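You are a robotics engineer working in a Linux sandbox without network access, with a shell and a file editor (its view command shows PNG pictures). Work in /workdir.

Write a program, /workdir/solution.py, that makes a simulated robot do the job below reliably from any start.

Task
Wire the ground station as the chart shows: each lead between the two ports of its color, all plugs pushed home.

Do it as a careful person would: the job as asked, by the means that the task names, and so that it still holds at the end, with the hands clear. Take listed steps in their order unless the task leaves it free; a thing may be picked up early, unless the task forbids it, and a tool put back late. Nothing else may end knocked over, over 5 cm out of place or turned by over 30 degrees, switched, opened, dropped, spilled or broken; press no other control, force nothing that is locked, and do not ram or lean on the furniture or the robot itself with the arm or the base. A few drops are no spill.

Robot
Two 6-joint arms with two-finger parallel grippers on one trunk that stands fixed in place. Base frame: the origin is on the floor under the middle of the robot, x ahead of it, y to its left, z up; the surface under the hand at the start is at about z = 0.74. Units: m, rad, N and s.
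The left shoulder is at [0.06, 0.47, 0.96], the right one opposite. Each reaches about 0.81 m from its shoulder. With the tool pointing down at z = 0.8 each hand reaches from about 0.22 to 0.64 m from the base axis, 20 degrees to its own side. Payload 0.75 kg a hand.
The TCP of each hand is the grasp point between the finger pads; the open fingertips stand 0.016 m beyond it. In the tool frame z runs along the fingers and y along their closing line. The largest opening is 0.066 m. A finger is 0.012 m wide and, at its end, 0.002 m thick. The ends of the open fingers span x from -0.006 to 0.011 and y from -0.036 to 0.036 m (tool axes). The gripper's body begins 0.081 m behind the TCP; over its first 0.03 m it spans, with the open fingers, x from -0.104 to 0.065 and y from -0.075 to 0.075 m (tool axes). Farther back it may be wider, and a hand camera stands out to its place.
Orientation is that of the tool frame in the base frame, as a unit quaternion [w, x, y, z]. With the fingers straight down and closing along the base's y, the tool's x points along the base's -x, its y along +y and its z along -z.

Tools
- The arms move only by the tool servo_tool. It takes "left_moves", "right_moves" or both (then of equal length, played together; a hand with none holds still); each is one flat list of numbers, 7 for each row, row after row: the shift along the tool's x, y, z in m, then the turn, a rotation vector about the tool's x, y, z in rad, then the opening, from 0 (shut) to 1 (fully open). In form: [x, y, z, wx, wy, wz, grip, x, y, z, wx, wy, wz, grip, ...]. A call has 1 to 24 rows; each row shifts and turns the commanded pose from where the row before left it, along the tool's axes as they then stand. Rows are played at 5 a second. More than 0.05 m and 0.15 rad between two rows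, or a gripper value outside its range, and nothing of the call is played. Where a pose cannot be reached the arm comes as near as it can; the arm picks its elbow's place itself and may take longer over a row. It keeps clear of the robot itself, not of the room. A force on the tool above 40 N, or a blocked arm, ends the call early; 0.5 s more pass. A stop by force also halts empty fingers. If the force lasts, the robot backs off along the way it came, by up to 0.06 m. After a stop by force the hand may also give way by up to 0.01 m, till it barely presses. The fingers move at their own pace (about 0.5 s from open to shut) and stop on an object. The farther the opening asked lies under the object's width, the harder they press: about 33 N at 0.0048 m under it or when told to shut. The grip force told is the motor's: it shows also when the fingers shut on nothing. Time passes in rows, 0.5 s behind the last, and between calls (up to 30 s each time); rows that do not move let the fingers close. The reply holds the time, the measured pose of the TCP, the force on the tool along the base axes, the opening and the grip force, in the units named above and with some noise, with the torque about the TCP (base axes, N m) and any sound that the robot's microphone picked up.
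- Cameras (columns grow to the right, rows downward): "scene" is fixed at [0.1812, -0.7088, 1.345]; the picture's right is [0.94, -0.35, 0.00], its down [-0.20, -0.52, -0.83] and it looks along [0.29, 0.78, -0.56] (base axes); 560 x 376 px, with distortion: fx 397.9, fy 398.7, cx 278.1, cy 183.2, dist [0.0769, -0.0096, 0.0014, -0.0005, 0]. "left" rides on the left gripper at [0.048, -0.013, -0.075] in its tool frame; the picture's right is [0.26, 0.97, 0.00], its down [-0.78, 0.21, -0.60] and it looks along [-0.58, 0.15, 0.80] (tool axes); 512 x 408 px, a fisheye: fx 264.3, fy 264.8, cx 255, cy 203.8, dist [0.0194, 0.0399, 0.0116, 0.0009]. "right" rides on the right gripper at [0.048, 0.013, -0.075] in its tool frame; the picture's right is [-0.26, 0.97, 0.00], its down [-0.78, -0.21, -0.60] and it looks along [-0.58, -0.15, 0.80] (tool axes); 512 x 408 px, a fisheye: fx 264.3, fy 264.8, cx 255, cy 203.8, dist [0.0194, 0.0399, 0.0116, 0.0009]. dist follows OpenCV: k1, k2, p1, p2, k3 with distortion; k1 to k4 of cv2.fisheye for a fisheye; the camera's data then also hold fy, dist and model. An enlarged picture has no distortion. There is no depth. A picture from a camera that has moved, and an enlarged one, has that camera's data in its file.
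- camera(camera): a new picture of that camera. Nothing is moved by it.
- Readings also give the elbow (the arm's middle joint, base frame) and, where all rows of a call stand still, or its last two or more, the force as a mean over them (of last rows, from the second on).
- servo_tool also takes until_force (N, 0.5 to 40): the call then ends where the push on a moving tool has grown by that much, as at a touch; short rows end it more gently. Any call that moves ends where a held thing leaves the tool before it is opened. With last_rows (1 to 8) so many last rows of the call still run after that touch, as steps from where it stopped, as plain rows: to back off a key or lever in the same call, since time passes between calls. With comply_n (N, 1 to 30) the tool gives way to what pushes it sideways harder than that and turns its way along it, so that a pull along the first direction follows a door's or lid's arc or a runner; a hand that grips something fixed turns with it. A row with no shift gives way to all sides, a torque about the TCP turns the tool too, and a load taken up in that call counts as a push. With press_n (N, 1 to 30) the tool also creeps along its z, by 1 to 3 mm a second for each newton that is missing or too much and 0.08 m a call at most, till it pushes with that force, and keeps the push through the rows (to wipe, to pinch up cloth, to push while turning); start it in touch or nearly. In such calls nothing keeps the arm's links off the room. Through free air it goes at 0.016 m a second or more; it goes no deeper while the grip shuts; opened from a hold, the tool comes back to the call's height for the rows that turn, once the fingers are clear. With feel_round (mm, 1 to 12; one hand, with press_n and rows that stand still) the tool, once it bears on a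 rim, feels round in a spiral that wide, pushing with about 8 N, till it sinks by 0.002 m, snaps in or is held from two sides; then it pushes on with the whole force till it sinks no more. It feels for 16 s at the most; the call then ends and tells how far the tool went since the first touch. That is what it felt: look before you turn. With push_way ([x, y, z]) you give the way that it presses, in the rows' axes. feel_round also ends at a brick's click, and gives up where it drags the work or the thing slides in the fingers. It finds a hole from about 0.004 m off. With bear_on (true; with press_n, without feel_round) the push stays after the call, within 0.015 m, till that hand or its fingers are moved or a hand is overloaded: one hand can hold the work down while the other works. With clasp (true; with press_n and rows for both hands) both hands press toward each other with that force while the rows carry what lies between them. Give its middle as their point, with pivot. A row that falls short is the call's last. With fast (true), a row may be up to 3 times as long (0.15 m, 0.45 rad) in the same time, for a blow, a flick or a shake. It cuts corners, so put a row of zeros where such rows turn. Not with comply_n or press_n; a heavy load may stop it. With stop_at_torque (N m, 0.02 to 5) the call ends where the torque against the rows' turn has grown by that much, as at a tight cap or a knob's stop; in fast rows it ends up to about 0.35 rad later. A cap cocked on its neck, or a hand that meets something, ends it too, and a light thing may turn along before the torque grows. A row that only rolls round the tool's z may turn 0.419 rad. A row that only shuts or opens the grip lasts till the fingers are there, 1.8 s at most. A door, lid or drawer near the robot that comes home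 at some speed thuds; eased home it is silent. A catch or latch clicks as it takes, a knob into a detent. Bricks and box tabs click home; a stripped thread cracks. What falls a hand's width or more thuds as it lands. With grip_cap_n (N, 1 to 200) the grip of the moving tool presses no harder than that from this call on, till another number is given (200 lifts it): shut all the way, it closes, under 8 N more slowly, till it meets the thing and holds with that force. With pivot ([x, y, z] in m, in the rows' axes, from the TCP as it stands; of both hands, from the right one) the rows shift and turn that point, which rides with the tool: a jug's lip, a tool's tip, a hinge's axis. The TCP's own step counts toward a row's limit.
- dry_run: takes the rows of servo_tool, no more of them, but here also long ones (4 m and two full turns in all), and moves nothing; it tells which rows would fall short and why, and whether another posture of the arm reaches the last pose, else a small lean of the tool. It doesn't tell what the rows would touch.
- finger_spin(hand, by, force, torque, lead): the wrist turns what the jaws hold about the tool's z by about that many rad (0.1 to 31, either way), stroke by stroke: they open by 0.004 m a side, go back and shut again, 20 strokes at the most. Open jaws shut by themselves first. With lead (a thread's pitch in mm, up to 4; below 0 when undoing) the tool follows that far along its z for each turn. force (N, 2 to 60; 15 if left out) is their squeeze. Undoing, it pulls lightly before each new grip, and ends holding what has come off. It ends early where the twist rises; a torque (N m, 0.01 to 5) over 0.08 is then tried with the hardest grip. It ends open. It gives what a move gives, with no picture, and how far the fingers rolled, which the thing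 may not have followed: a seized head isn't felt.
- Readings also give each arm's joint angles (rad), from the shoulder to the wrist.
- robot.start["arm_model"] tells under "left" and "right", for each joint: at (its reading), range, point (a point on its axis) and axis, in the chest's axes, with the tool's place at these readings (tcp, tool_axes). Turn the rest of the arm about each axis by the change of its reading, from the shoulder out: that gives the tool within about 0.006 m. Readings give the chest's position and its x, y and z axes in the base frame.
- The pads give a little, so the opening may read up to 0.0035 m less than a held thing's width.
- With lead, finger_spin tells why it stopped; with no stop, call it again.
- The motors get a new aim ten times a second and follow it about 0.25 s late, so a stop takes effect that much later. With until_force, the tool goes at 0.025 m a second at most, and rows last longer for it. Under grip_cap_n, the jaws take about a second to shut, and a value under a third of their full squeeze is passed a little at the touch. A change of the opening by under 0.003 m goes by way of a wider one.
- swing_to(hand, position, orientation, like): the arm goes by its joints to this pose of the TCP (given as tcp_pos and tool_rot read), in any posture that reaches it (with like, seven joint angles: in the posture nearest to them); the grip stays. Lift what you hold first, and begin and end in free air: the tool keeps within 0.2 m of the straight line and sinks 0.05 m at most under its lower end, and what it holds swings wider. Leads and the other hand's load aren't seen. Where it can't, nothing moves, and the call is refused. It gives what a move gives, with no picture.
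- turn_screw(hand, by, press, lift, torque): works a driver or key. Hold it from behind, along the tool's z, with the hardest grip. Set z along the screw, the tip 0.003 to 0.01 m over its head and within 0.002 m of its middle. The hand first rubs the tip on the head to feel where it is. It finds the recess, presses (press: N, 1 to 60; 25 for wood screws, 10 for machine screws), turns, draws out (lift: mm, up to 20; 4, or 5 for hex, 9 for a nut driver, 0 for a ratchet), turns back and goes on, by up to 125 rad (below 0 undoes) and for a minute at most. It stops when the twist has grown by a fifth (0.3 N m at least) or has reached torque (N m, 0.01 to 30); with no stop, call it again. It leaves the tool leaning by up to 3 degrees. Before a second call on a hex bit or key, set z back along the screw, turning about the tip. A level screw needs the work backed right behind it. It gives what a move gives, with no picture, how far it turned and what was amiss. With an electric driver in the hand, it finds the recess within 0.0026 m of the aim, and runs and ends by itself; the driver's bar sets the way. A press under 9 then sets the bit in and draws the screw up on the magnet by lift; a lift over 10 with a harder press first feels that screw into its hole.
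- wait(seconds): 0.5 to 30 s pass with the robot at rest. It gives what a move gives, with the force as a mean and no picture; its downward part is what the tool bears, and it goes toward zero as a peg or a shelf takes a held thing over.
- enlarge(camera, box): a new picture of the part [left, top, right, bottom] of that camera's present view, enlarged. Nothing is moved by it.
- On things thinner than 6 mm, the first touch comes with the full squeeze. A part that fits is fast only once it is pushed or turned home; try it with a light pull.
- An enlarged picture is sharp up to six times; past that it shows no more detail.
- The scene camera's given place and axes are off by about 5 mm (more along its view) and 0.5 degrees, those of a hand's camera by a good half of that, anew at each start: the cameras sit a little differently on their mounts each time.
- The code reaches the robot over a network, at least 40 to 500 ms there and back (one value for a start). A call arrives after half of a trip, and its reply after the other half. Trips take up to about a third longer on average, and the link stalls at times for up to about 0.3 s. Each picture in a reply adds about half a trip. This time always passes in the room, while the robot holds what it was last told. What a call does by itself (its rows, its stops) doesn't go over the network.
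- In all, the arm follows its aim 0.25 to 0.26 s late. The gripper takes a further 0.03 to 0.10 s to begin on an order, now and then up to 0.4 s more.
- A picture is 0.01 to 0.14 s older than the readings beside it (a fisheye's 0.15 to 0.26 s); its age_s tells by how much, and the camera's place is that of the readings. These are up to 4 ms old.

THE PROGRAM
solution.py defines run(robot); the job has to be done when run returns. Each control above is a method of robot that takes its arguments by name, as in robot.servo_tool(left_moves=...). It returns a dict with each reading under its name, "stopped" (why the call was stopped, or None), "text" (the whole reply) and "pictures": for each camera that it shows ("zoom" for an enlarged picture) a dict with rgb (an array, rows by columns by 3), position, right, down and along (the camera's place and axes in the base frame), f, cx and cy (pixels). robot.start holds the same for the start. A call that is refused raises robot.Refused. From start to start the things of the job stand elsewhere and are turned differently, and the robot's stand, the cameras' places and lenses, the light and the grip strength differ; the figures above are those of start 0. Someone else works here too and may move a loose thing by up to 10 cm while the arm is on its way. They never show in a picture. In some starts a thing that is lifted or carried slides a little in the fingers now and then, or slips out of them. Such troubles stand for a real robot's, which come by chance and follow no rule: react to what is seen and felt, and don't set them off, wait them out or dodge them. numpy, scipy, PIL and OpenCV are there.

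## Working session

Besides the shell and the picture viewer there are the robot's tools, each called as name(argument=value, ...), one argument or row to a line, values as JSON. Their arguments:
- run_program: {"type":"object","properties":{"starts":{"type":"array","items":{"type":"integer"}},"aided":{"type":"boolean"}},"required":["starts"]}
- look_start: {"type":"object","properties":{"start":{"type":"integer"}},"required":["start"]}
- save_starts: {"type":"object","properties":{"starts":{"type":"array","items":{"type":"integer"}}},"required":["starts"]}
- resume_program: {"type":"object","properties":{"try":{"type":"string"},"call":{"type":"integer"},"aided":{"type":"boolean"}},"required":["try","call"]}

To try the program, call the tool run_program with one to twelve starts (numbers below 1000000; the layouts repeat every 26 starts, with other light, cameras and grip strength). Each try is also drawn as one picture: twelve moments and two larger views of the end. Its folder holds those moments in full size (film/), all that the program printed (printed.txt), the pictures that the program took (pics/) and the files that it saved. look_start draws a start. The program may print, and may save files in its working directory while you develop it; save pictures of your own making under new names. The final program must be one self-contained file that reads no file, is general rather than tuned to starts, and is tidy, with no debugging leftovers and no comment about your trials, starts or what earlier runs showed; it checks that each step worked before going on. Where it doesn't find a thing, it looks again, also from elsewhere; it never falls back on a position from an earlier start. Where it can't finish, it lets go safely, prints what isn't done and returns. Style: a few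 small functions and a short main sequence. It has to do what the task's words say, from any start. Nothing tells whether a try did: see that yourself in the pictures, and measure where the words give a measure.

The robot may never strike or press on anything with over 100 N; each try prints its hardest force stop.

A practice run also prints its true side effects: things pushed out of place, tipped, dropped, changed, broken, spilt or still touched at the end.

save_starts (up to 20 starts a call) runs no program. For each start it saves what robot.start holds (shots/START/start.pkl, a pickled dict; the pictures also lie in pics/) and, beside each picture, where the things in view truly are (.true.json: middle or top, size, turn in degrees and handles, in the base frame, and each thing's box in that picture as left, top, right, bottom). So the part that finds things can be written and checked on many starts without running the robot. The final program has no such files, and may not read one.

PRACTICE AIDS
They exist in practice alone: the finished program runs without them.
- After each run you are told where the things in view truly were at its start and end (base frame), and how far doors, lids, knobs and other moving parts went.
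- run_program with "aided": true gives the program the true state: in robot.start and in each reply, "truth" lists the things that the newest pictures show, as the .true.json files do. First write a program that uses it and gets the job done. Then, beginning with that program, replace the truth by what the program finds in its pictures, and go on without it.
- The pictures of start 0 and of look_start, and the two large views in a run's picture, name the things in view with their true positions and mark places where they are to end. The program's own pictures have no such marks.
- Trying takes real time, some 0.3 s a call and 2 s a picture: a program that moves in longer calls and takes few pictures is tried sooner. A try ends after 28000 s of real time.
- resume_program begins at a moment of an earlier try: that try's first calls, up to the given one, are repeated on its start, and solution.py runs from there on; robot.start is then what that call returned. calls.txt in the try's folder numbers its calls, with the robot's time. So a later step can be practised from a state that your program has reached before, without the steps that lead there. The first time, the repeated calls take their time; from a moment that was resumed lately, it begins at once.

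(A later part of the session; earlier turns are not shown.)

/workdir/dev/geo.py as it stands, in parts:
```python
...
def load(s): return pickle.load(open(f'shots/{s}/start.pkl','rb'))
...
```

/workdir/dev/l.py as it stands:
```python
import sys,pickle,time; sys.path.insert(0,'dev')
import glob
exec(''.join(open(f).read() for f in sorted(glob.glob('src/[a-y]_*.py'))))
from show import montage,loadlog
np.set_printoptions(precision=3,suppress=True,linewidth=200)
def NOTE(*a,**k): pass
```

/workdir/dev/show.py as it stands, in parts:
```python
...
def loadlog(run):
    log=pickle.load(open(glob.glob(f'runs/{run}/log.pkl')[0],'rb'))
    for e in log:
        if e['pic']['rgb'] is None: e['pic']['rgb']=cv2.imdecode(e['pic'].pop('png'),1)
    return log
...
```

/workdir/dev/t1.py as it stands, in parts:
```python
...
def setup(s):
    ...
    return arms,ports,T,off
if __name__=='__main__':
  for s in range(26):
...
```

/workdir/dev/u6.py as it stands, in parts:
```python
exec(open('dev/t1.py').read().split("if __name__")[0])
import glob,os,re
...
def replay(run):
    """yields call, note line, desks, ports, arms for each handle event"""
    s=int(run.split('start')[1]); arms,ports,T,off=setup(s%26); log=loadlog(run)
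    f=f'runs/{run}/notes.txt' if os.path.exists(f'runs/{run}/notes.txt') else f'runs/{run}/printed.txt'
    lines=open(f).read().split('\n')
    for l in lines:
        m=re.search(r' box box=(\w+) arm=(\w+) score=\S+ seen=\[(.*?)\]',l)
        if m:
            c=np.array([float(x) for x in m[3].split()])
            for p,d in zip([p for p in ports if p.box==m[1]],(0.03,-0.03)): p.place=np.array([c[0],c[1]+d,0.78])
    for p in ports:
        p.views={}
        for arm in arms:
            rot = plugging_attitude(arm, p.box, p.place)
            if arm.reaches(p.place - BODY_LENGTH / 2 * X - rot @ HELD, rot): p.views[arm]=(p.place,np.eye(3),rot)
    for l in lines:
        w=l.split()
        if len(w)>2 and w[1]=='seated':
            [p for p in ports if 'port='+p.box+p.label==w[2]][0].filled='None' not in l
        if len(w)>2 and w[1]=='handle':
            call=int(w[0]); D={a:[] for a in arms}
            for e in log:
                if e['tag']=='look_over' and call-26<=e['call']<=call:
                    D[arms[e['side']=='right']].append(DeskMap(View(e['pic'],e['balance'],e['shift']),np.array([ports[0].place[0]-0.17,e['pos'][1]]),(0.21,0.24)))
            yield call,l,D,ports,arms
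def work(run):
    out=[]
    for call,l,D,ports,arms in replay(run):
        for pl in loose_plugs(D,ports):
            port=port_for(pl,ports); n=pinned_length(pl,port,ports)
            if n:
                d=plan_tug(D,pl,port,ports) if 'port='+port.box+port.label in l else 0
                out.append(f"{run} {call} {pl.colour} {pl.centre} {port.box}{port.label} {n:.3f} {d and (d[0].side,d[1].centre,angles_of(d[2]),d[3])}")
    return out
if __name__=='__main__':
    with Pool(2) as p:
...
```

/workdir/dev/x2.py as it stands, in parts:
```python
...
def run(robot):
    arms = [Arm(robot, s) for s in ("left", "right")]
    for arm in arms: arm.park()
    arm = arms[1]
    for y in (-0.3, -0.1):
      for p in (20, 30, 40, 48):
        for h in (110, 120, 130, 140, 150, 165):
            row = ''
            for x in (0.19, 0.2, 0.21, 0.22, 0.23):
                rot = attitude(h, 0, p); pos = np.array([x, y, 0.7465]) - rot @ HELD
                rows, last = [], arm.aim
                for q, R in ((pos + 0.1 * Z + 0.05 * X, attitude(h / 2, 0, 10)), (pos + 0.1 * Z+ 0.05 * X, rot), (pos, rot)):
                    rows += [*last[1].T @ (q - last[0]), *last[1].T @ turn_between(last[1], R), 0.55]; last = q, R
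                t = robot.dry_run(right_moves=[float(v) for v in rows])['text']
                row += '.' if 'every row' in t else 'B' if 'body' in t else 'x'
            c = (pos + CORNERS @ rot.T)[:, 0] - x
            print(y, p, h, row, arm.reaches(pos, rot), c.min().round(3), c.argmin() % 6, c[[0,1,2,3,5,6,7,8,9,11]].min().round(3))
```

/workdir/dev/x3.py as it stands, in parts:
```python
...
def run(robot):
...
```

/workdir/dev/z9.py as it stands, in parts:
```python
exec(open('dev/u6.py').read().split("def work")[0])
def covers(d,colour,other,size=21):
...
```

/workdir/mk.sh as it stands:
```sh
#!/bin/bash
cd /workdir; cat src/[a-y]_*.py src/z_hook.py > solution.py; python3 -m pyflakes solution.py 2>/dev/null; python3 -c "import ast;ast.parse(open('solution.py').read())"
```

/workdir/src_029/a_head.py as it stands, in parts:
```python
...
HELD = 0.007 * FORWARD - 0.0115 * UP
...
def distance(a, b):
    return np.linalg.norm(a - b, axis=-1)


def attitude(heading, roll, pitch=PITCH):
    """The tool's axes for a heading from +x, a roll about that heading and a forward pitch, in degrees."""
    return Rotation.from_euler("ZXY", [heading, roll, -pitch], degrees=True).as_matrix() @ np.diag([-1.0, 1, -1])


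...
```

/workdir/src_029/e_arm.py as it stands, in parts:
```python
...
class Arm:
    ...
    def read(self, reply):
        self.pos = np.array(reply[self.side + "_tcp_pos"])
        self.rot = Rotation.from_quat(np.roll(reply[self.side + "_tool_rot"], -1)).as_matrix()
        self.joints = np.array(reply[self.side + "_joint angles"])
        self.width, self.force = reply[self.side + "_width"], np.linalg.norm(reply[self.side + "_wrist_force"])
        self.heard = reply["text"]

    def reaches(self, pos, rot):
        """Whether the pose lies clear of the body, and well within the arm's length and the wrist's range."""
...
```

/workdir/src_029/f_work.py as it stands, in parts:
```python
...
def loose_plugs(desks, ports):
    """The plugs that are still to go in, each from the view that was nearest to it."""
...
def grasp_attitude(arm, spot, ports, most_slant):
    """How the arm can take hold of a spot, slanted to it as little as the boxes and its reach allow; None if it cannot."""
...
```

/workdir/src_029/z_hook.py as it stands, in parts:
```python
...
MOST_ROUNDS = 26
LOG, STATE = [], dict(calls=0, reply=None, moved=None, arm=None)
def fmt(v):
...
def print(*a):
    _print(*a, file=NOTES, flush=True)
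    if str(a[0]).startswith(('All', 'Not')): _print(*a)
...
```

```bash
cd /workdir && ./mk.sh; cat > dev/x4.py <<'E'
exec(open('dev/t1.py').read().split("if __name__")[0])
import re
from collections import Counter
out=pickle.load(open('runs/030_start8/x3.pkl','rb')); arms,ports,T,off=setup(8); arm=arms[1]
print(arm.shoulder)
C=Counter(re.sub(r'[\d.\-]+','#',t)[:330] for *_,t in out)
for k,v in C.most_common(8): print(v,k)
def parts(pos,rot):
    wrist = pos - 0.2 * rot[:, 2] - arm.shoulder
    length = np.linalg.norm(wrist)
    dip = np.arccos(min(1,length / 0.606)) - np.arcsin(wrist[2] / length)
    forearm = Rotation.from_euler("ZY", [np.arctan2(wrist[1], wrist[0]), dip + np.pi / 2]).as_matrix()
    return length,*np.abs(Rotation.from_matrix(forearm.T @ rot).as_euler("ZYZ"))
for i in range(0,len(out),7):
    row=mine=''
    for x,y,h,t in out[i:i+7]:
        rot = attitude(h, 0); pos = np.array([x, y, 0.7465]) - rot @ HELD
        row += '.' if 'every row' in t else 'B' if 'body' in t else 'x'
        mine+='.' if arm.reaches(pos,rot) else 'n'
    print(y,h,row,mine,'  <<<' if any(a!='.' and b=='.' for a,b in zip(row,mine)) else '', np.array(parts(pos,rot)))
E
python3 dev/x4.py
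```

```text
[ 0.06 -0.47  0.96]
204 every row is in reach
70 right hand would fall short: row # (row #: the arm would meet the robot's body; short by # m and # rad; no clear posture reaches the last pose from here; it does with the tool turned by [#, #, #] rad about the base axes)
21 right hand would fall short: row # (row #: the arm would meet the robot's body; short by # m and # rad; no clear posture reaches the last pose from here)
17 right hand would fall short: row #, #, # (row #: the arm is stretched; short by # m and # rad; no clear posture reaches the last pose from here)
15 right hand would fall short: row #, # (row #: the arm is stretched; short by # m and # rad; another posture of the arm reaches the last pose)
12 right hand would fall short: row #, #, # (row #: the arm is stretched; short by # m and # rad; no clear posture reaches the last pose from here; it does with the tool turned by [#, #, #] rad about the base axes)
11 right hand would fall short: row # (row #: the arm can't take that pose from this posture; short by # m and # rad; another posture of the arm reaches the last pose)
8 right hand would fall short: row # (row #: the arm can't take that pose from this posture; short by # m and # rad; no clear posture reaches the last pose from here; it does with the tool turned by [#, #, #] rad about the base axes)
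-0.36 -90 B...... nn.....  [0.363 0.51  0.962 2.593]
-0.36 -60 BB..... nnn....  [0.313 0.819 0.738 2.453]
-0.36 -40 BBB.... nnn....  [0.276 1.126 0.578 2.435]
-0.36 -20 BB..... nnnn...  [0.241 1.591 0.436 2.533]
-0.36 0 BBB.... nnnnnnn  [0.215 2.28  0.346 2.789]
-0.36 20 xxxx..x nnnnnnn  [0.205 3.111 0.319 3.129]
-0.36 40 xBx.... nnnnnnn  [0.214 2.338 0.342 2.813]
-0.36 60 BB..... nnnnn..  [0.239 1.634 0.428 2.547]
-0.36 90 B...... nn.....  [0.292 0.98  0.646 2.432]
-0.26 -90 B...... nn.....  [0.431 0.378 1.154 2.631]
-0.26 -60 BB..... nnn....  [0.385 0.618 0.927 2.41 ]
-0.26 -40 BBB.... nnn....  [0.349 0.823 0.749 2.305]
-0.26 -20 BB..... nnn....  [0.312 1.105 0.563 2.254]
-0.26 0 BBB.... nnn....  [0.28  1.536 0.386 2.314]
-0.26 20 BBB.... nnnnnnn  [0.258 2.262 0.25  2.621]
-0.26 40 xxBxxxx nnnnnnn  [0.253 2.894 0.211 2.988]
-0.26 60 BB..... nnnnnnn  [0.266 1.913 0.299 2.451]
-0.26 90 B...... nn.....  [0.309 1.135 0.547 2.254]
-0.17 -90 B...... nn.....  [0.5   0.301 1.363 2.652]
-0.17 -60 BB..... nnn....  [0.459 0.507 1.124 2.374]
-0.17 -40 BB..... nnn....  [0.424 0.661 0.929 2.218]
-0.17 -20 BB..... nnn....  [0.387 0.847 0.718 2.088]
-0.17 0 BBB.... nnn....  [0.352 1.093 0.501 1.994]
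-0.17 20 BBB.... nnn....  [0.326 1.457 0.287 1.985]
-0.17 40 BB.xxxx nnnnnnn  [0.312 2.361 0.099 2.484]
-0.17 60 xxxx... nnnnnnn  [0.316 1.83  0.167 2.121]
-0.17 90 B...... nn.....  [0.35  1.121 0.481 1.988]
-0.08 -90 B...... nn.....  [0.576 0.256 1.664 2.649]
-0.08 -60 BB..... nnn....  [0.538 0.437 1.371 2.323]
-0.08 -40 BB..... nnn....  [0.504 0.557 1.145 2.134]
-0.08 -20 BB..... nnn....  [0.468 0.686 0.907 1.958]
-0.08 0 BBB.... nnn....  [0.432 0.828 0.662 1.783]
-0.08 20 BBB.... nnn....  [0.402 0.966 0.417 1.582]
-0.08 40 BB..... nnnnnnn  [0.384 0.95  0.181 1.202]
-0.08 60 Bxx.... nnnnnnn  [0.381 0.718 0.113 0.844]
-0.08 90 B...... nn.....  [0.406 0.946 0.457 1.62 ]
0.0 -90 xxxxxxx nnnnnnn  [0.646 0.249 1.991 2.628]
0.0 -60 BB..xxx nnnnnnn  [0.611 0.425 1.835 2.172]
0.0 -40 BB....x nnn....   <<< [0.578 0.499 1.421 2.028]
0.0 -20 BB..... nnn....  [0.541 0.588 1.123 1.842]
0.0 0 BBB.... nnn....  [0.505 0.673 0.844 1.635]
0.0 20 BBB.... nnn....  [0.474 0.721 0.58  1.371]
0.0 40 BB..... nnn....  [0.453 0.599 0.347 0.917]
0.0 60 BB..... nnnnnnn  [0.446 0.077 0.24  0.107]
0.0 90 B...... nn.....  [0.465 0.713 0.498 1.255]
0.08 -90 xxxxxxx nnnnnnn  [0.719 0.225 2.007 2.68 ]
0.08 -60 xxxxxxx nnnnnnn  [0.685 0.412 1.858 2.213]
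0.08 -40 xxxxxxx nnnnnnn  [0.653 0.49  1.715 1.919]
0.08 -20 xxxxxxx nnnnnnn  [0.617 0.523 1.549 1.626]
0.08 0 Bxxxxxx nnn...n   <<< [0.58  0.556 1.116 1.471]
0.08 20 BBxxxxx nnn....   <<< [0.548 0.56  0.802 1.207]
0.08 40 BB.xxxx nnn....   <<< [0.525 0.436 0.559 0.785]
0.08 60 BB..xxx nnn....   <<< [0.516 0.054 0.439 0.089]
0.08 90 B...xxx nn.....   <<< [0.53  0.492 0.619 0.927]
```

```bash
cd /workdir && cat > dev/x5.py <<'E'
exec(open('dev/u6.py').read().split("def work")[0])
def work(run):
    out=[]; lines=open(f'runs/{run}/notes.txt').read().split('\n'); log=loadlog(run)
    for call,l,D,ports,arms in replay(run):
        i=lines.index(l)
        if lines[i+1].split()[1:2] in (['plugs'],['handle'],['plan']) or 'arm=None' in l: continue
        colour=l.split()[2][7:]; at=np.array([float(x) for x in re.findall(r'\[(.*?)\]',l)[0].split()])
        P=[p for p in loose_plugs(D,ports) if p.colour==colour and distance(p.centre,at)<0.02]
        if not P: continue
        p=P[0]; arm=arms['arm=right' in l]; rot=grasp_attitude(arm,p,ports,40)
        if rot is None: continue
        n=np.linalg.norm(p.centre-rot@HELD-0.2*rot[:,2]-arm.shoulder)
        if n>0.54:
            j=next((k for k in range(i+1,len(lines)) if ' plugs ' in lines[k]),len(lines))
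            E=[e for e in log if e['tag']=='pick_up' and call<e['call']<call+30]
            m=[np.linalg.norm(e['pos']-0.2*e['rot'][:,2]-arm.shoulder) for e in E]
            out.append(f"{n:.3f} {run} L{int(run.split('start')[1])%26} {call} {colour} {arm.side} {at[:2]} {np.round(m,3)} "+' / '.join(x for x in lines[i:j] if x[:1].isalpha()))
    return out
if __name__=='__main__':
    with Pool(2) as p:
        print('\n'.join(sorted(sum(p.map(work,sys.argv[1:]),[]))))
E
python3 dev/x5.py $(ls runs | grep '^02[6-9]_')
```

```text
0.541 027_start117 L13 101 yellow left [0.408 0.165] [0.533 0.551 0.56 ] 
0.541 028_start130 L0 1072 green right [0.289 0.117] [0.546 0.548 0.538] 
0.541 028_start142 L12 1001 yellow left [0.393 0.124] [0.543 0.546 0.556] 
0.541 028_start152 L22 334 yellow right [ 0.443 -0.164] [0.543 0.546 0.551] 
0.542 026_start100 L22 343 yellow right [ 0.44  -0.164] [0.542 0.548 0.552] 
0.542 029_start137 L7 996 yellow left [0.354 0.14 ] [0.537] the left arm did not get through: out of reach
0.542 029_start156 L0 1082 green right [0.29  0.118] [0.552 0.549 0.537] 
0.543 026_start36 L10 316 blue right [ 0.323 -0.114] [0.54  0.55  0.563] 
0.544 026_start100 L22 422 blue right [ 0.386 -0.135] [0.541 0.54  0.552] 
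0.544 026_start25 L25 260 blue right [ 0.343 -0.118] [0.543 0.553 0.569] 
0.544 029_start178 L22 1559 yellow left [ 0.419 -0.067] [] the yellow lead did not lie to hand where it had been seen
0.544 029_start178 L22 1630 yellow left [ 0.419 -0.067] [] the yellow lead did not lie to hand where it had been seen
0.545 026_start51 L25 257 blue right [ 0.343 -0.12 ] [0.544 0.555 0.567] 
0.545 027_start107 L3 815 green right [0.29  0.128] [0.514 0.528 0.52 ] 
0.545 027_start109 L5 813 green right [0.268 0.129] [0.542 0.531 0.522] 
0.545 028_start152 L22 412 blue right [ 0.386 -0.136] [0.541 0.542 0.552] 
0.546 029_start189 L7 290 red left [ 0.397 -0.073] [0.544 0.533 0.523] 
0.547 028_start142 L12 1464 yellow right [ 0.406 -0.122] [0.539 0.557 0.559] 
0.547 029_start156 L0 760 red left [ 0.417 -0.074] [0.553 0.544 0.535] 
0.547 029_start178 L22 149 blue right [ 0.392 -0.13 ] [0.549 0.55  0.558] 
0.547 029_start181 L25 258 blue right [ 0.345 -0.119] [0.544 0.557 0.568] the blue plug sits badly in the fingers
0.548 026_start64 L12 237 red left [ 0.401 -0.079] [0.542 0.54  0.525] 
0.548 027_start118 L14 321 red left [0.457 0.164] [0.556 0.515 0.521] 
0.548 029_start168 L12 237 red left [ 0.396 -0.079] [0.538 0.538 0.528] 
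0.550 028_start142 L12 235 red left [ 0.403 -0.079] [0.544 0.541 0.531] 
0.550 029_start163 L7 340 red left [ 0.399 -0.073] [0.548 0.537 0.527] 
0.551 027_start104 L0 445 yellow left [0.379 0.106] [0.548 0.548 0.555] 
0.551 027_start111 L7 1025 red left [ 0.392 -0.094] [0.545 0.531 0.524] 
0.551 028_start118 L14 323 red left [0.457 0.164] [0.542 0.521 0.525] 
0.551 029_start170 L14 180 red left [0.457 0.163] [0.552 0.538 0.522] 
0.551 029_start181 L25 579 blue right [ 0.349 -0.114] [0.553 0.56  0.574] 
0.552 027_start113 L9 465 red left [ 0.372 -0.106] [0.544 0.543 0.53 ] 
0.552 029_start144 L14 341 red left [0.457 0.162] [0.558 0.518 0.521] 
0.553 028_start125 L21 161 yellow left [0.472 0.082] [0.544 0.551 0.551] 
0.553 028_start144 L14 469 red left [0.457 0.163] [0.547 0.519 0.528] the port RECEIVER DC did not show in front of the plug
0.554 028_start121 L17 907 green right [0.296 0.13 ] [0.542 0.529 0.521] 
0.555 026_start44 L18 426 blue left [0.374 0.098] [0.552 0.549 0.56 ] 
0.556 026_start63 L11 135 yellow right [ 0.443 -0.179] [0.548 0.563 0.566] 
0.557 027_start105 L1 373 red left [ 0.381 -0.109] [0.569 0.555 0.543] 
0.557 028_start119 L15 668 green right [ 0.326 -0.062] [0.555 0.56  0.563] 
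0.558 026_start100 L22 585 green right [ 0.36  -0.111] [0.559 0.557 0.569] 
0.558 026_start76 L24 545 red left [ 0.347 -0.125] [0.533 0.538 0.527] 
0.558 027_start108 L4 765 blue left [0.369 0.039] [0.562 0.559 0.566] 
0.558 028_start144 L14 2084 yellow left [0.386 0.136] [0.563 0.561 0.566] the port RECEIVER AV did not show in front of the plug
0.558 029_start178 L22 1384 yellow left [0.365 0.09 ] [0.556 0.556] 
0.559 027_start118 L14 1088 blue right [ 0.404 -0.17 ] [0.546 0.511 0.522] the port MONITOR DC did not show in front of the plug
0.562 026_start64 L12 956 green right [0.319 0.134] [0.565 0.568 0.558] 
0.563 028_start121 L17 345 red left [ 0.331 -0.132] [0.56  0.572 0.561] 
0.564 026_start38 L12 244 red left [ 0.397 -0.11 ] [0.555 0.555 0.541] the red plug sits badly in the fingers
0.564 029_start144 L14 503 yellow left [0.398 0.127] [0.561 0.565 0.574] 
0.564 029_start178 L22 1222 red left [ 0.393 -0.049] [0.567 0.573 0.568] 
0.564 029_start179 L23 493 red left [ 0.334 -0.135] [0.57  0.566 0.553] 
0.566 026_start100 L22 182 red left [ 0.404 -0.096] [0.57  0.555 0.545] 
0.566 027_start108 L4 239 red left [ 0.353 -0.129] [0.552 0.543 0.533] 
0.566 027_start112 L8 348 red left [ 0.344 -0.136] [0.578 0.551 0.538] 
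0.566 027_start118 L14 397 yellow left [0.399 0.13 ] [0.566 0.569 0.579] 
0.566 028_start144 L14 241 blue left [0.363 0.027] [0.567 0.566 0.571] the port POWER B did not show in front of the plug
0.566 029_start170 L14 484 yellow left [0.398 0.129] [0.564 0.566 0.574] 
0.567 029_start137 L7 1574 yellow left [ 0.33  -0.065] [0.571 0.579 0.574] the left arm did not get through: out of reach
0.568 028_start142 L12 1262 green right [0.324 0.135] [0.563 0.567 0.558] 
0.568 028_start152 L22 178 red left [ 0.405 -0.096] [0.573 0.554 0.542] 
0.568 029_start137 L7 293 red left [ 0.407 -0.098] [0.562 0.549 0.534] 
0.569 026_start49 L23 501 red left [ 0.334 -0.138] [0.578 0.571 0.557] 
0.569 027_start107 L3 246 yellow left [ 0.406 -0.106] [0.538 0.553 0.54 ] 
0.569 027_start107 L3 408 red left [ 0.365 -0.115] [0.541 0.547 0.537] 
0.569 027_start109 L5 426 red left [ 0.426 -0.096] [0.562 0.578 0.562] 
0.569 027_start110 L6 1089 green right [0.284 0.15 ] [0.557 0.578 0.556] 
0.569 028_start120 L16 842 green right [ 0.328 -0.084] [0.564 0.567 0.576] 
0.569 028_start144 L14 560 yellow left [0.399 0.129] [0.57  0.573 0.579] the port RECEIVER AV did not show in front of the plug
0.570 026_start36 L10 881 green right [0.263 0.153] [0.572 0.563 0.55 ] 
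0.570 028_start118 L14 404 yellow left [0.399 0.129] [0.561 0.571 0.579] 
0.570 029_start189 L7 1250 yellow left [ 0.356 -0.047] [0.583 0.577 0.575] 
0.571 027_start118 L14 240 blue left [0.357 0.037] [0.573 0.571 0.577] 
0.571 029_start162 L6 937 green right [0.286 0.149] [0.564 0.573 0.562] 
0.572 026_start51 L25 572 red left [ 0.438 -0.076] [0.548 0.552 0.541] 
0.572 028_start136 L6 855 green right [0.286 0.15 ] [0.57  0.572 0.564] 
0.572 029_start162 L6 396 red left [ 0.365 -0.128] [0.57  0.554 0.547] 
0.573 028_start124 L20 454 yellow left [ 0.384 -0.116] [0.571 0.567 0.557] 
0.573 029_start137 L7 2160 blue right [0.294 0.159] [0.575 0.571] 
0.573 029_start181 L25 500 red left [ 0.438 -0.074] [0.548 0.551 0.543] 
0.574 028_start125 L21 486 red left [ 0.408 -0.115] [0.579 0.556 0.537] 
0.576 026_start25 L25 582 red left [ 0.436 -0.077] [0.551 0.554 0.544] 
0.576 026_start36 L10 234 red left [ 0.42  -0.105] [0.578 0.574 0.557] 
0.576 027_start113 L9 801 green right [0.334 0.152] [0.583 0.579 0.564] 
0.576 029_start156 L0 226 red left [ 0.373 -0.135] [] the red lead did not lie to hand where it had been seen
0.576 029_start156 L0 274 red left [ 0.373 -0.134] [] the red lead did not lie to hand where it had been seen
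0.577 026_start51 L25 821 green right [0.252 0.166] [0.55  0.561 0.552] 
0.577 028_start118 L14 247 blue left [0.356 0.026] [0.576 0.577 0.584] 
0.577 029_start137 L7 1697 yellow left [ 0.357 -0.043] [0.562 0.574 0.569] 
0.578 026_start25 L25 827 green right [0.248 0.167] [0.56  0.57  0.562] 
0.578 027_start104 L0 230 red left [ 0.372 -0.134] [] the red lead did not lie to hand where it had been seen
0.579 026_start38 L12 1085 blue left [0.347 0.061] [0.575 0.575 0.586] 
0.579 026_start75 L23 502 red left [ 0.345 -0.147] [0.575 0.577 0.563] 
0.579 027_start104 L0 278 red left [ 0.372 -0.134] [] the red lead did not lie to hand where it had been seen
0.579 028_start130 L0 230 red left [ 0.372 -0.133] [] the red lead did not lie to hand where it had been seen
0.579 028_start130 L0 278 red left [ 0.373 -0.133] [] the red lead did not lie to hand where it had been seen
0.579 028_start136 L6 518 red left [ 0.454 -0.083] [0.569 0.551 0.538] 
0.579 029_start162 L6 699 yellow right [ 0.411 -0.147] [0.577 0.577 0.582] 
0.580 027_start117 L13 572 red left [ 0.356 -0.143] [0.575 0.578 0.562] 
0.580 028_start120 L16 180 yellow left [ 0.411 -0.102] [0.577 0.575 0.56 ] 
```

```bash
cd /workdir && ls && cat mk.sh && wc -l src/*.py && cat src/a_head.py src/b_view.py
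```

```text
dev
grid.py
mk.sh
mont.py
mont2.py
pics
runs
shots
solution.py
src
src_016
src_017
src_022
src_024
src_025
src_026
src_028
src_029
start0
v
#!/bin/bash
cd /workdir; cat src/[a-y]_*.py src/z_hook.py > solution.py; python3 -m pyflakes solution.py 2>/dev/null; python3 -c "import ast;ast.parse(open('solution.py').read())"
   88 src/a_head.py
   32 src/b_view.py
   90 src/c_face.py
  161 src/d_leads.py
  146 src/e_arm.py
  556 src/f_work.py
   56 src/z_hook.py
 1129 total
"""Wires the ground station: finds the boxes by their lettering, then plugs in the leads, one plug at a time."""
from dataclasses import dataclass, field, replace
from itertools import chain, islice, product

import cv2
import numpy as np
from scipy.optimize import least_squares
from scipy.spatial.transform import Rotation

# The chart: for each box, its ports from left to right with the colour of their lead.
CHART = {
    "RECEIVER": (("DC", "red"), ("AV", "yellow")),
    "POWER": (("A", "red"), ("B", "blue")),
    "RECORDER": (("IN", "yellow"), ("OUT", "green")),
    "MONITOR": (("DC", "blue"), ("AV", "green")),
}

# Sizes of the things, in m.
DESK = 0.74
LOW_BOX, TALL_BOX, SMALL_THING = 0.1, 0.17, 0.06  # heights that the hand keeps over them
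PORT_HEIGHT, PORT_SPACING, LABEL_RISE, NAME_DROP = 0.04, 0.06, 0.0207, 0.0263
WORD_SIZE = {
    "DC": (0.0248, 0.0127), "AV": (0.0233, 0.0127), "A": (0.0122, 0.0127), "B": (0.0114, 0.0127),
    "IN": (0.0165, 0.0127), "OUT": (0.031, 0.011), "RECEIVER": (0.076, 0.0108), "POWER": (0.056, 0.0108),
    "RECORDER": (0.081, 0.0103), "MONITOR": (0.0715, 0.0108),
}
BODY_RADIUS, BODY_LENGTH, BEVEL, BOOT_RADIUS, CABLE_LENGTH = 0.0065, 0.026, 0.0004, 0.00375, 0.45
PIN_LENGTH = {"red": 0.01, "blue": 0.01, "yellow": 0.014, "green": 0.014}
HOLE_RADIUS = {"red": 0.00325, "blue": 0.00325, "yellow": 0.00225, "green": 0.00225}

# The leads' colours (hue and its spread in degrees, least saturation), once the desk is balanced to WOOD.
TINT = {"red": (358, 16, 0.5), "yellow": (54, 15, 0.58), "green": (128, 42, 0.3), "blue": (222, 28, 0.35)}
WOOD = np.array([1.2, 1.0, 0.73])
# The mix of the logarithms of red, green and blue that sets each colour off from the desk and the boxes.
CHROMA = {"red": (1, -1.7, 0.7), "yellow": (-0.4, 1.2, -0.8), "green": (-0.7, 1, -0.3), "blue": (-0.4, -0.4, 0.8)}

# The hand holds a plug with its fingers pitched forward. In tool axes: where the plug points, what is up for it,
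# where its body's middle lies, and the hand's outermost corners.
PITCH = 30.0
FORWARD = np.array([-np.cos(np.radians(PITCH)), 0, np.sin(np.radians(PITCH))])
UP = np.array([-FORWARD[2], 0, FORWARD[0]])
HELD = 0.007 * FORWARD - 0.0115 * UP
CORNERS = np.array([(x, side * y, z) for side in (1, -1) for x, y, z in (
    (-0.006, 0.015, 0.016), (0, 0.05, -0.04), (-0.025, 0.075, -0.081), (0.025, 0.075, -0.081),
    (-0.104, 0.03, -0.1), (0.065, 0.03, -0.07))])
# How far ahead of the base each corner has to stay for the robot's own body; the highest may come nearest.
LEAST_AHEAD = np.where(CORNERS[:, 0] < -0.1, 0.153, 0.182)
FINGERTIP = np.array([0.0085, 0.033, 0.016])
WIDE, NARROW, TIGHT = 0.066, 0.026, 0.016  # openings of the fingers
CARRY_HEIGHT = DESK + 0.08
NEAR_EDGE = 0.29  # nearer to the robot than this, a lead is hard to take and may slide off the desk
JOINT_STIFFNESS = np.array([150, 250, 400, 26, 40, 10])  # N m per rad

# When a look finds nothing, the next is taken from this much farther forward, outward and up.
LOOK_SHIFTS = np.array([(0, 0, 0), (0.02, -0.06, 0), (-0.03, 0.07, 0.02)])
MOST_ROUNDS = 36

X, Y, Z = np.eye(3)


class Trouble(Exception):
    """A step did not work."""


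def turn(vector):
    return Rotation.from_rotvec(vector).as_matrix()


def turn_between(start, end):
    return Rotation.from_matrix(end @ start.T).as_rotvec()


def unit(vector):
    return vector / np.linalg.norm(vector)


def distance(a, b):
    return np.linalg.norm(a - b, axis=-1)


def attitude(heading, roll, pitch=PITCH):
    """The tool's axes for a heading from +x, a roll about that heading and a forward pitch, in degrees."""
    return Rotation.from_euler("ZXY", [heading, roll, -pitch], degrees=True).as_matrix() @ np.diag([-1.0, 1, -1])


def angles_of(rot):
    return Rotation.from_matrix(rot @ np.diag([-1.0, 1, -1])).as_euler("ZXY", degrees=True) * (1, 1, -1)


# ---------------------------------------------------------------- pictures

class View:
    """A picture from a hand camera, with the camera's place as the arm reads it."""

    def __init__(self, picture, balance=1.0, shift=0.0):
        self.rgb = np.float32(picture["rgb"] * balance / 255)
        self.place = np.array(picture["position"], float) + shift
        self.axes = np.array([picture[name] for name in ("right", "down", "along")], float)
        self.focal = np.array([picture["f"], picture.get("fy", picture["f"])])
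        self.centre = np.array([picture["cx"], picture["cy"]])
        self.fisheye = picture["dist"] if picture.get("model") == "fisheye" else None

    def pixels(self, points):
        """Where points of the base frame show in the picture."""
        local = (points - self.place) @ self.axes.T
        across, depth = local[..., :2], local[..., 2:]
        if self.fisheye is None:
            return across / np.maximum(depth, 1e-4) * self.focal + self.centre
        radius = np.linalg.norm(across, axis=-1, keepdims=True) + 1e-12
        angle = np.arctan2(radius, depth)
        bent = angle * np.polyval([*self.fisheye[::-1], 1], angle ** 2)
        return across / radius * bent * self.focal + self.centre

    def flatten(self, middle, right, down, half_size, step):
        """The picture laid on a plane, and the point that each of its cells stands for."""
        columns, rows = (np.arange(-round(half / step), round(half / step) + 1) * step for half in half_size)
        points = middle + columns[None, :, None] * right + rows[:, None, None] * down
        where = self.pixels(points).astype(np.float32)
        return cv2.remap(self.rgb, where, None, cv2.INTER_LINEAR, borderMode=cv2.BORDER_REPLICATE), points
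```

```bash
cd /workdir && cat src/c_face.py src/d_leads.py
```

```text
# ---------------------------------------------------------------- the boxes

def face_marks(box):
    """The marks on a box's front as (word or hole radius, offset to the right, offset down)."""
    marks = [(box, 0.0, NAME_DROP)]
    for (label, colour), right in zip(CHART[box], (-PORT_SPACING / 2, PORT_SPACING / 2)):
        marks += [(label, right, -LABEL_RISE), (HOLE_RADIUS[colour], right, 0.0)]
    return marks


def mark_pattern(box, mark, step):
    """How bright a mark is against the face around it, on a grid of the given step."""
    fine = 0.0001
    if isinstance(mark, str):
        ink = cv2.putText(np.zeros((200, 1000), np.uint8), mark, (30, 150), cv2.FONT_HERSHEY_SIMPLEX, 5, 1, 22)
        left, top, width, height = cv2.boundingRect(ink)
        size = np.rint(np.divide(WORD_SIZE[mark], fine)).astype(int)
        pattern = cv2.resize(ink[top:top + height, left:left + width].astype(np.float32), size)
        pattern *= 1 if box == "MONITOR" else -1
    else:
        cells = np.arange(-round(mark / fine) - 6, round(mark / fine) + 7) * fine
        radius = np.hypot(*np.meshgrid(cells, cells))
        rim, hole = (radius > mark) & (radius < mark + 0.0006), radius <= mark
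        pattern = np.float32(rim if box == "MONITOR" else 0.3 * rim - hole)
    pattern = cv2.GaussianBlur(np.pad(pattern, 20), (0, 0), 0.4 * step / fine)
    size = np.array(pattern.shape[::-1])
    cells = 2 * (size * fine / step // 2).astype(int) + 1
    shift = (cells - 1) / 2 - (size - 1) / 2 * fine / step
    return cv2.warpAffine(pattern, np.c_[np.eye(2) * fine / step, shift], cells)


def face_pattern(box, step):
    pattern = np.zeros((2 * round(0.036 / step) + 1, 2 * round(0.049 / step) + 1), np.float32)
    for mark, right, down in face_marks(box):
        part = mark_pattern(box, mark, step)
        shift = (np.subtract(pattern.shape, part.shape) / 2)[::-1] + np.divide((right, down), step)
        pattern += cv2.warpAffine(part, np.c_[np.eye(2), shift], pattern.shape[::-1])
    return pattern


def relief(brightness, fine, coarse):
    """The details of a picture between two sizes, in cells."""
    return cv2.GaussianBlur(brightness, (0, 0), fine) - cv2.GaussianBlur(brightness, (0, 0), coarse)


def best_match(brightness, points, pattern):
    """The score and the middle point of the place that looks most like the pattern."""
    scores = cv2.matchTemplate(brightness, pattern, cv2.TM_CCOEFF_NORMED)
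    _, score, _, (column, row) = cv2.minMaxLoc(scores)
    return score, points[row + len(pattern) // 2, column + pattern.shape[1] // 2]


def spot_faces(view, nearest=0.14):
    """For each box, the score and the rough middle of the best match of its front in the view."""
    step, found = 0.001, {box: (0.0, None) for box in CHART}
    patterns = {box: relief(face_pattern(box, step), 1, 4) for box in CHART}
    for ahead in np.geomspace(nearest, 2.7 * nearest, 26):
        for lean in (-0.07, 0, 0.07):
            middle = np.array([view.place[0] + ahead, view.place[1], DESK + PORT_HEIGHT])
            flat, points = view.flatten(middle, turn(lean * X) @ -Y, turn(lean * X) @ -Z, (0.14, 0.07), step)
            details = relief(flat.max(2), 1, 4)
            for box, pattern in patterns.items():
                found[box] = max(found[box], best_match(details, points, pattern), key=lambda match: match[0])
    return found


def find_mark(view, box, mark, expected, skew, reach):
    """The score and the place of one mark, sought on the face within reach of where it is expected."""
    step = 0.0002
    pattern = mark_pattern(box, mark, step)
    flat, points = view.flatten(expected, skew @ -Y, skew @ -Z, np.array(pattern.shape[::-1]) * step / 2 + reach, step)
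    return best_match(cv2.GaussianBlur(flat.max(2), (0, 0), 1), points, pattern)


def fit_face(view, box, middle):
    """A score, and the middle and the skew of a box's front as this view has them. A finger may hide one mark."""
    marks = face_marks(box)
    offsets = np.array([(0, -right, -down) for _, right, down in marks])
    pose = np.r_[middle, 0, 0, 0]

    def places(pose):
        return pose[:3] + offsets @ turn(pose[3:]).T

    for reach in (0.007, 0.004, 0.002):
        scores, seen = zip(*(find_mark(view, box, mark, place, turn(pose[3:]), reach)
                             for (mark, _, _), place in zip(marks, places(pose))))
        seen = view.pixels(np.array(seen))
        pose = least_squares(lambda p: np.r_[(view.pixels(places(p)) - seen).ravel(), 5 * p[3:]], pose, loss="soft_l1").x
    return sorted(scores)[1], pose[:3], turn(pose[3:])

# ---------------------------------------------------------------- the leads

@dataclass
class Spot:
    """A place to take hold of a lead: a plug's body, with the way that it points, or a bit of cable."""
    colour: str
    centre: np.ndarray
    axis: np.ndarray
    seen_in: object = None
    port: object = None  # where that plug is to go
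    room: float = NARROW  # how far the fingers may open around it


def colour_mask(rgb, colour):
    hue, saturation, value = cv2.split(cv2.cvtColor(rgb, cv2.COLOR_RGB2HSV))
    middle, spread, least = TINT[colour]
    return np.uint8((np.abs((hue - middle + 180) % 360 - 180) < spread) & (saturation > least) & (value > 0.12))


def white_balance(view):
    """The gains that give the desk, which fills the near side of the view, the colour WOOD."""
    near = view.rgb[:len(view.rgb) // 3].reshape(-1, 3)
    wood = near[(near[:, 0] > 0.3) & (near[:, 0] < 0.98) & (near[:, 0] > 1.2 * near[:, 2])]
    return WOOD / np.median(wood / wood[:, 1:2], axis=0) if len(wood) > 500 else 1.0


def disc(diameter):
    return cv2.getStructuringElement(cv2.MORPH_ELLIPSE, (diameter, diameter))


def long_axis(points):
    return np.linalg.svd(points - points.mean(0), full_matrices=False)[2][0]


class DeskMap:
    """What a view shows of the leads that lie on a patch of the desk."""
    STEP = 0.001

    def __init__(self, view, middle, half_size):
        self.view = view
        rgb, self.points = view.flatten(np.r_[middle[:2], DESK + BODY_RADIUS], X, Y, half_size, self.STEP)
        where = view.pixels(self.points)
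        inside = ((where > 0) & (where < np.array(view.rgb.shape[1::-1]) - 1)).all(2)
        inside[[0, -1]] = inside[:, [0, -1]] = False
        self.masks = {colour: colour_mask(rgb, colour) & inside for colour in TINT}
        self.others = {colour: sum(self.masks.values()) - mask for colour, mask in self.masks.items()}
        self.brightness = rgb.max(2)

    def around(self, layer, spot, along, across):
        """The cells of a layer within a rectangle that is given in a spot's own axes."""
        u, v = np.meshgrid(np.arange(*along, self.STEP), np.arange(*across, self.STEP))
        places = spot.centre + u[..., None] * spot.axis + v[..., None] * np.cross(Z, spot.axis)
        cells = np.float32((places - self.points[0, 0])[..., :2] / self.STEP)
        return cv2.remap(np.float32(layer), cells, None, cv2.INTER_LINEAR, borderMode=cv2.BORDER_REPLICATE)

    def neighbours(self, spot, half_length=0.014, half_width=0.018):
        """The other leads that lie where the fingers would come down."""
        return {colour for colour, mask in self.masks.items() if colour != spot.colour
                and self.around(mask, spot, (-half_length, half_length), (-half_width, half_width)).sum() > 25}

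    def rear_score(self, spot):
        """How clearly a dark boot follows on the rear of a body, with its cable behind it or another that may hide it."""
        body = np.median(self.around(self.brightness, spot, (-0.008, 0.008), (-0.004, 0.004)))
        boot = np.percentile(self.around(self.brightness, spot, (-0.026, -0.014), (-0.005, 0.005)), 15)
        own, other = (self.around(masks[spot.colour], spot, (-0.045, -0.028), (-width, width)).max(0).mean()
                      for masks, width in ((self.masks, 0.016), (self.others, 0.007)))
        return (1 - boot / body) * min(1, 0.25 + 2 * own + 0.5 * other)

    def is_plug(self, spot):
        """Whether a spot has a boot and a thinner cable behind it, and no cable running on ahead."""
        cable, body, ahead = (np.median(self.around(self.masks[spot.colour], spot, along, (-0.012, 0.012)).sum(0))
                              for along in ((-0.044, -0.028), (-0.008, 0.008), (0.02, 0.04)))
        return self.rear_score(spot) > 0.42 and body > 1.3 * cable and ahead < 2

    def thick(self, colour):
        """The parts of one colour that are wider than a cable, also where a highlight or another cable runs across them."""
        return cv2.morphologyEx(cv2.morphologyEx(self.masks[colour], cv2.MORPH_CLOSE, disc(9)), cv2.MORPH_OPEN, disc(9))

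    def crossings(self, colour, other):
        return self.points[cv2.dilate(self.masks[colour], disc(13)) & self.masks[other] > 0]

    def plugs(self, colour):
        count, labels = cv2.connectedComponents(self.thick(colour))
        blobs = [self.points[labels == label] for label in range(1, count)]
        plugs = [max((Spot(colour, blob.mean(0), way * long_axis(blob), self) for way in (1, -1)), key=self.rear_score)
                 for blob in blobs if 170 < len(blob) < 900]
        return [plug for plug in plugs if self.is_plug(plug)]

    def cable(self, colour, near):
        """Bits of a lead's cable, those nearest to a point first."""
        points = self.points[self.masks[colour] > cv2.dilate(self.thick(colour), disc(25))]
        for point in points[np.argsort(distance(points, near))][::20]:
            bit = points[distance(points, point) < 0.012]
            if len(bit) > 40 and distance(bit.mean(0), point) < 0.004:
                yield Spot(colour, bit.mean(0), long_axis(bit), self)


def body_edges(plug, eye):
    """Points on the edges of a plug's colour as seen from the eye, and at each the way out of that colour."""
    side = unit(np.cross(plug.axis, eye - plug.centre))
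    angles, half = np.linspace(0, np.pi, 15)[:, None], plug.axis * (BODY_LENGTH / 2 - BEVEL)
    arc = np.cos(angles) * side + np.sin(angles) * np.cross(side, plug.axis)
    flank, sides = np.linspace(-0.8, 0.8, 6)[:, None] * half, np.tile(side, (6, 1))
    ways = np.r_[arc, -arc, sides, -sides]
    body = np.r_[np.tile(half, (15, 1)), np.tile(-half, (15, 1)), flank, flank] + 0.99 * BODY_RADIUS * ways
    boot = BOOT_RADIUS * arc[1:-1] - plug.axis * BODY_LENGTH / 2
    return plug.centre + np.r_[body, boot], np.r_[ways, -arc[1:-1]]


def fit_edges(view, guess):
    """Moves a guessed plug onto the edges in the picture. Returns the share of its outline that fits, and the plug."""
    millimetre = view.focal[0] * 0.001 / distance(guess.centre, view.place)
    tint = np.log(view.rgb + 0.04) @ np.float32(CHROMA[guess.colour])
    side = unit(np.cross(Z, guess.axis))

    def changed(change):
        twist = turn(change[3] * side + change[4] * np.cross(guess.axis, side))
        return Spot(guess.colour, guess.centre + change[:3], twist @ guess.axis)

    def contrast(points, ways, width):
        smooth = cv2.GaussianBlur(tint, (0, 0), 600 * width * millimetre)
        inner, outer = (cv2.remap(smooth, np.float32(view.pixels(points + sign * width * ways)), None, cv2.INTER_LINEAR)
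                        for sign in (-1, 1))
        return inner - outer

    points, ways = body_edges(guess, view.place)
    steps = np.arange(-0.014, 0.0141, 0.001)
    shifts = np.array([a * view.axes[0] + b * view.axes[1] for a in steps for b in steps])
    scores = np.clip(contrast(points + shifts[:, None], ways, 0.001), -0.2, 0.5).sum(1)
    change = np.r_[shifts[scores.argmax()], 0, 0]
    for reach in (0.003, 0.002, 0.0012, 0.0006):
        points, ways = body_edges(changed(change), view.place)
        tried = points + np.linspace(-reach, reach, 41)[:, None, None] * ways
        strength = contrast(tried, ways, max(reach / 6, 0.0002))
        edges, weights = view.pixels(tried[strength.argmax(0), range(len(points))]), np.clip(strength.max(0) / 0.25, 0, 1)
        outward = view.pixels(points + 0.001 * ways) - view.pixels(points)
        outward /= np.linalg.norm(outward, axis=1, keepdims=True) * millimetre

        def gaps(change):
            return ((view.pixels(body_edges(changed(change), view.place)[0]) - edges) * outward).sum(1)

        change += least_squares(lambda step: np.r_[weights * gaps(change + step), (change + step) * (30, 30, 30, 1, 1)],
                                np.zeros(5), loss="cauchy", f_scale=250 * reach, x_scale=(0.01, 0.01, 0.01, 0.5, 0.5)).x
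    QUALITY[:] = [np.mean((weights > 0.5) & (np.abs(gaps(change)) < 0.35)), edges, weights]
    return np.mean((weights > 0.5) & (np.abs(gaps(change)) < 0.35)), changed(change)


def fit_body(view, guess):
    """The plug that fits the picture best near a guess; None if there is none."""
    best = 0.5, None
    for nearer, slope in ((0, 0), (0.15, 0), (0.1, 0.25), (-0.12, 0), (0, -0.2)):
        start = Spot(guess.colour, guess.centre + nearer * (view.place - guess.centre), unit(guess.axis + slope * Z))
        best = max(best, fit_edges(view, start), key=lambda fit: fit[0])
        if best[0] > 0.7:
            break
    QUALITY[0] = best[0]
    return best[1]


QUALITY = []
```

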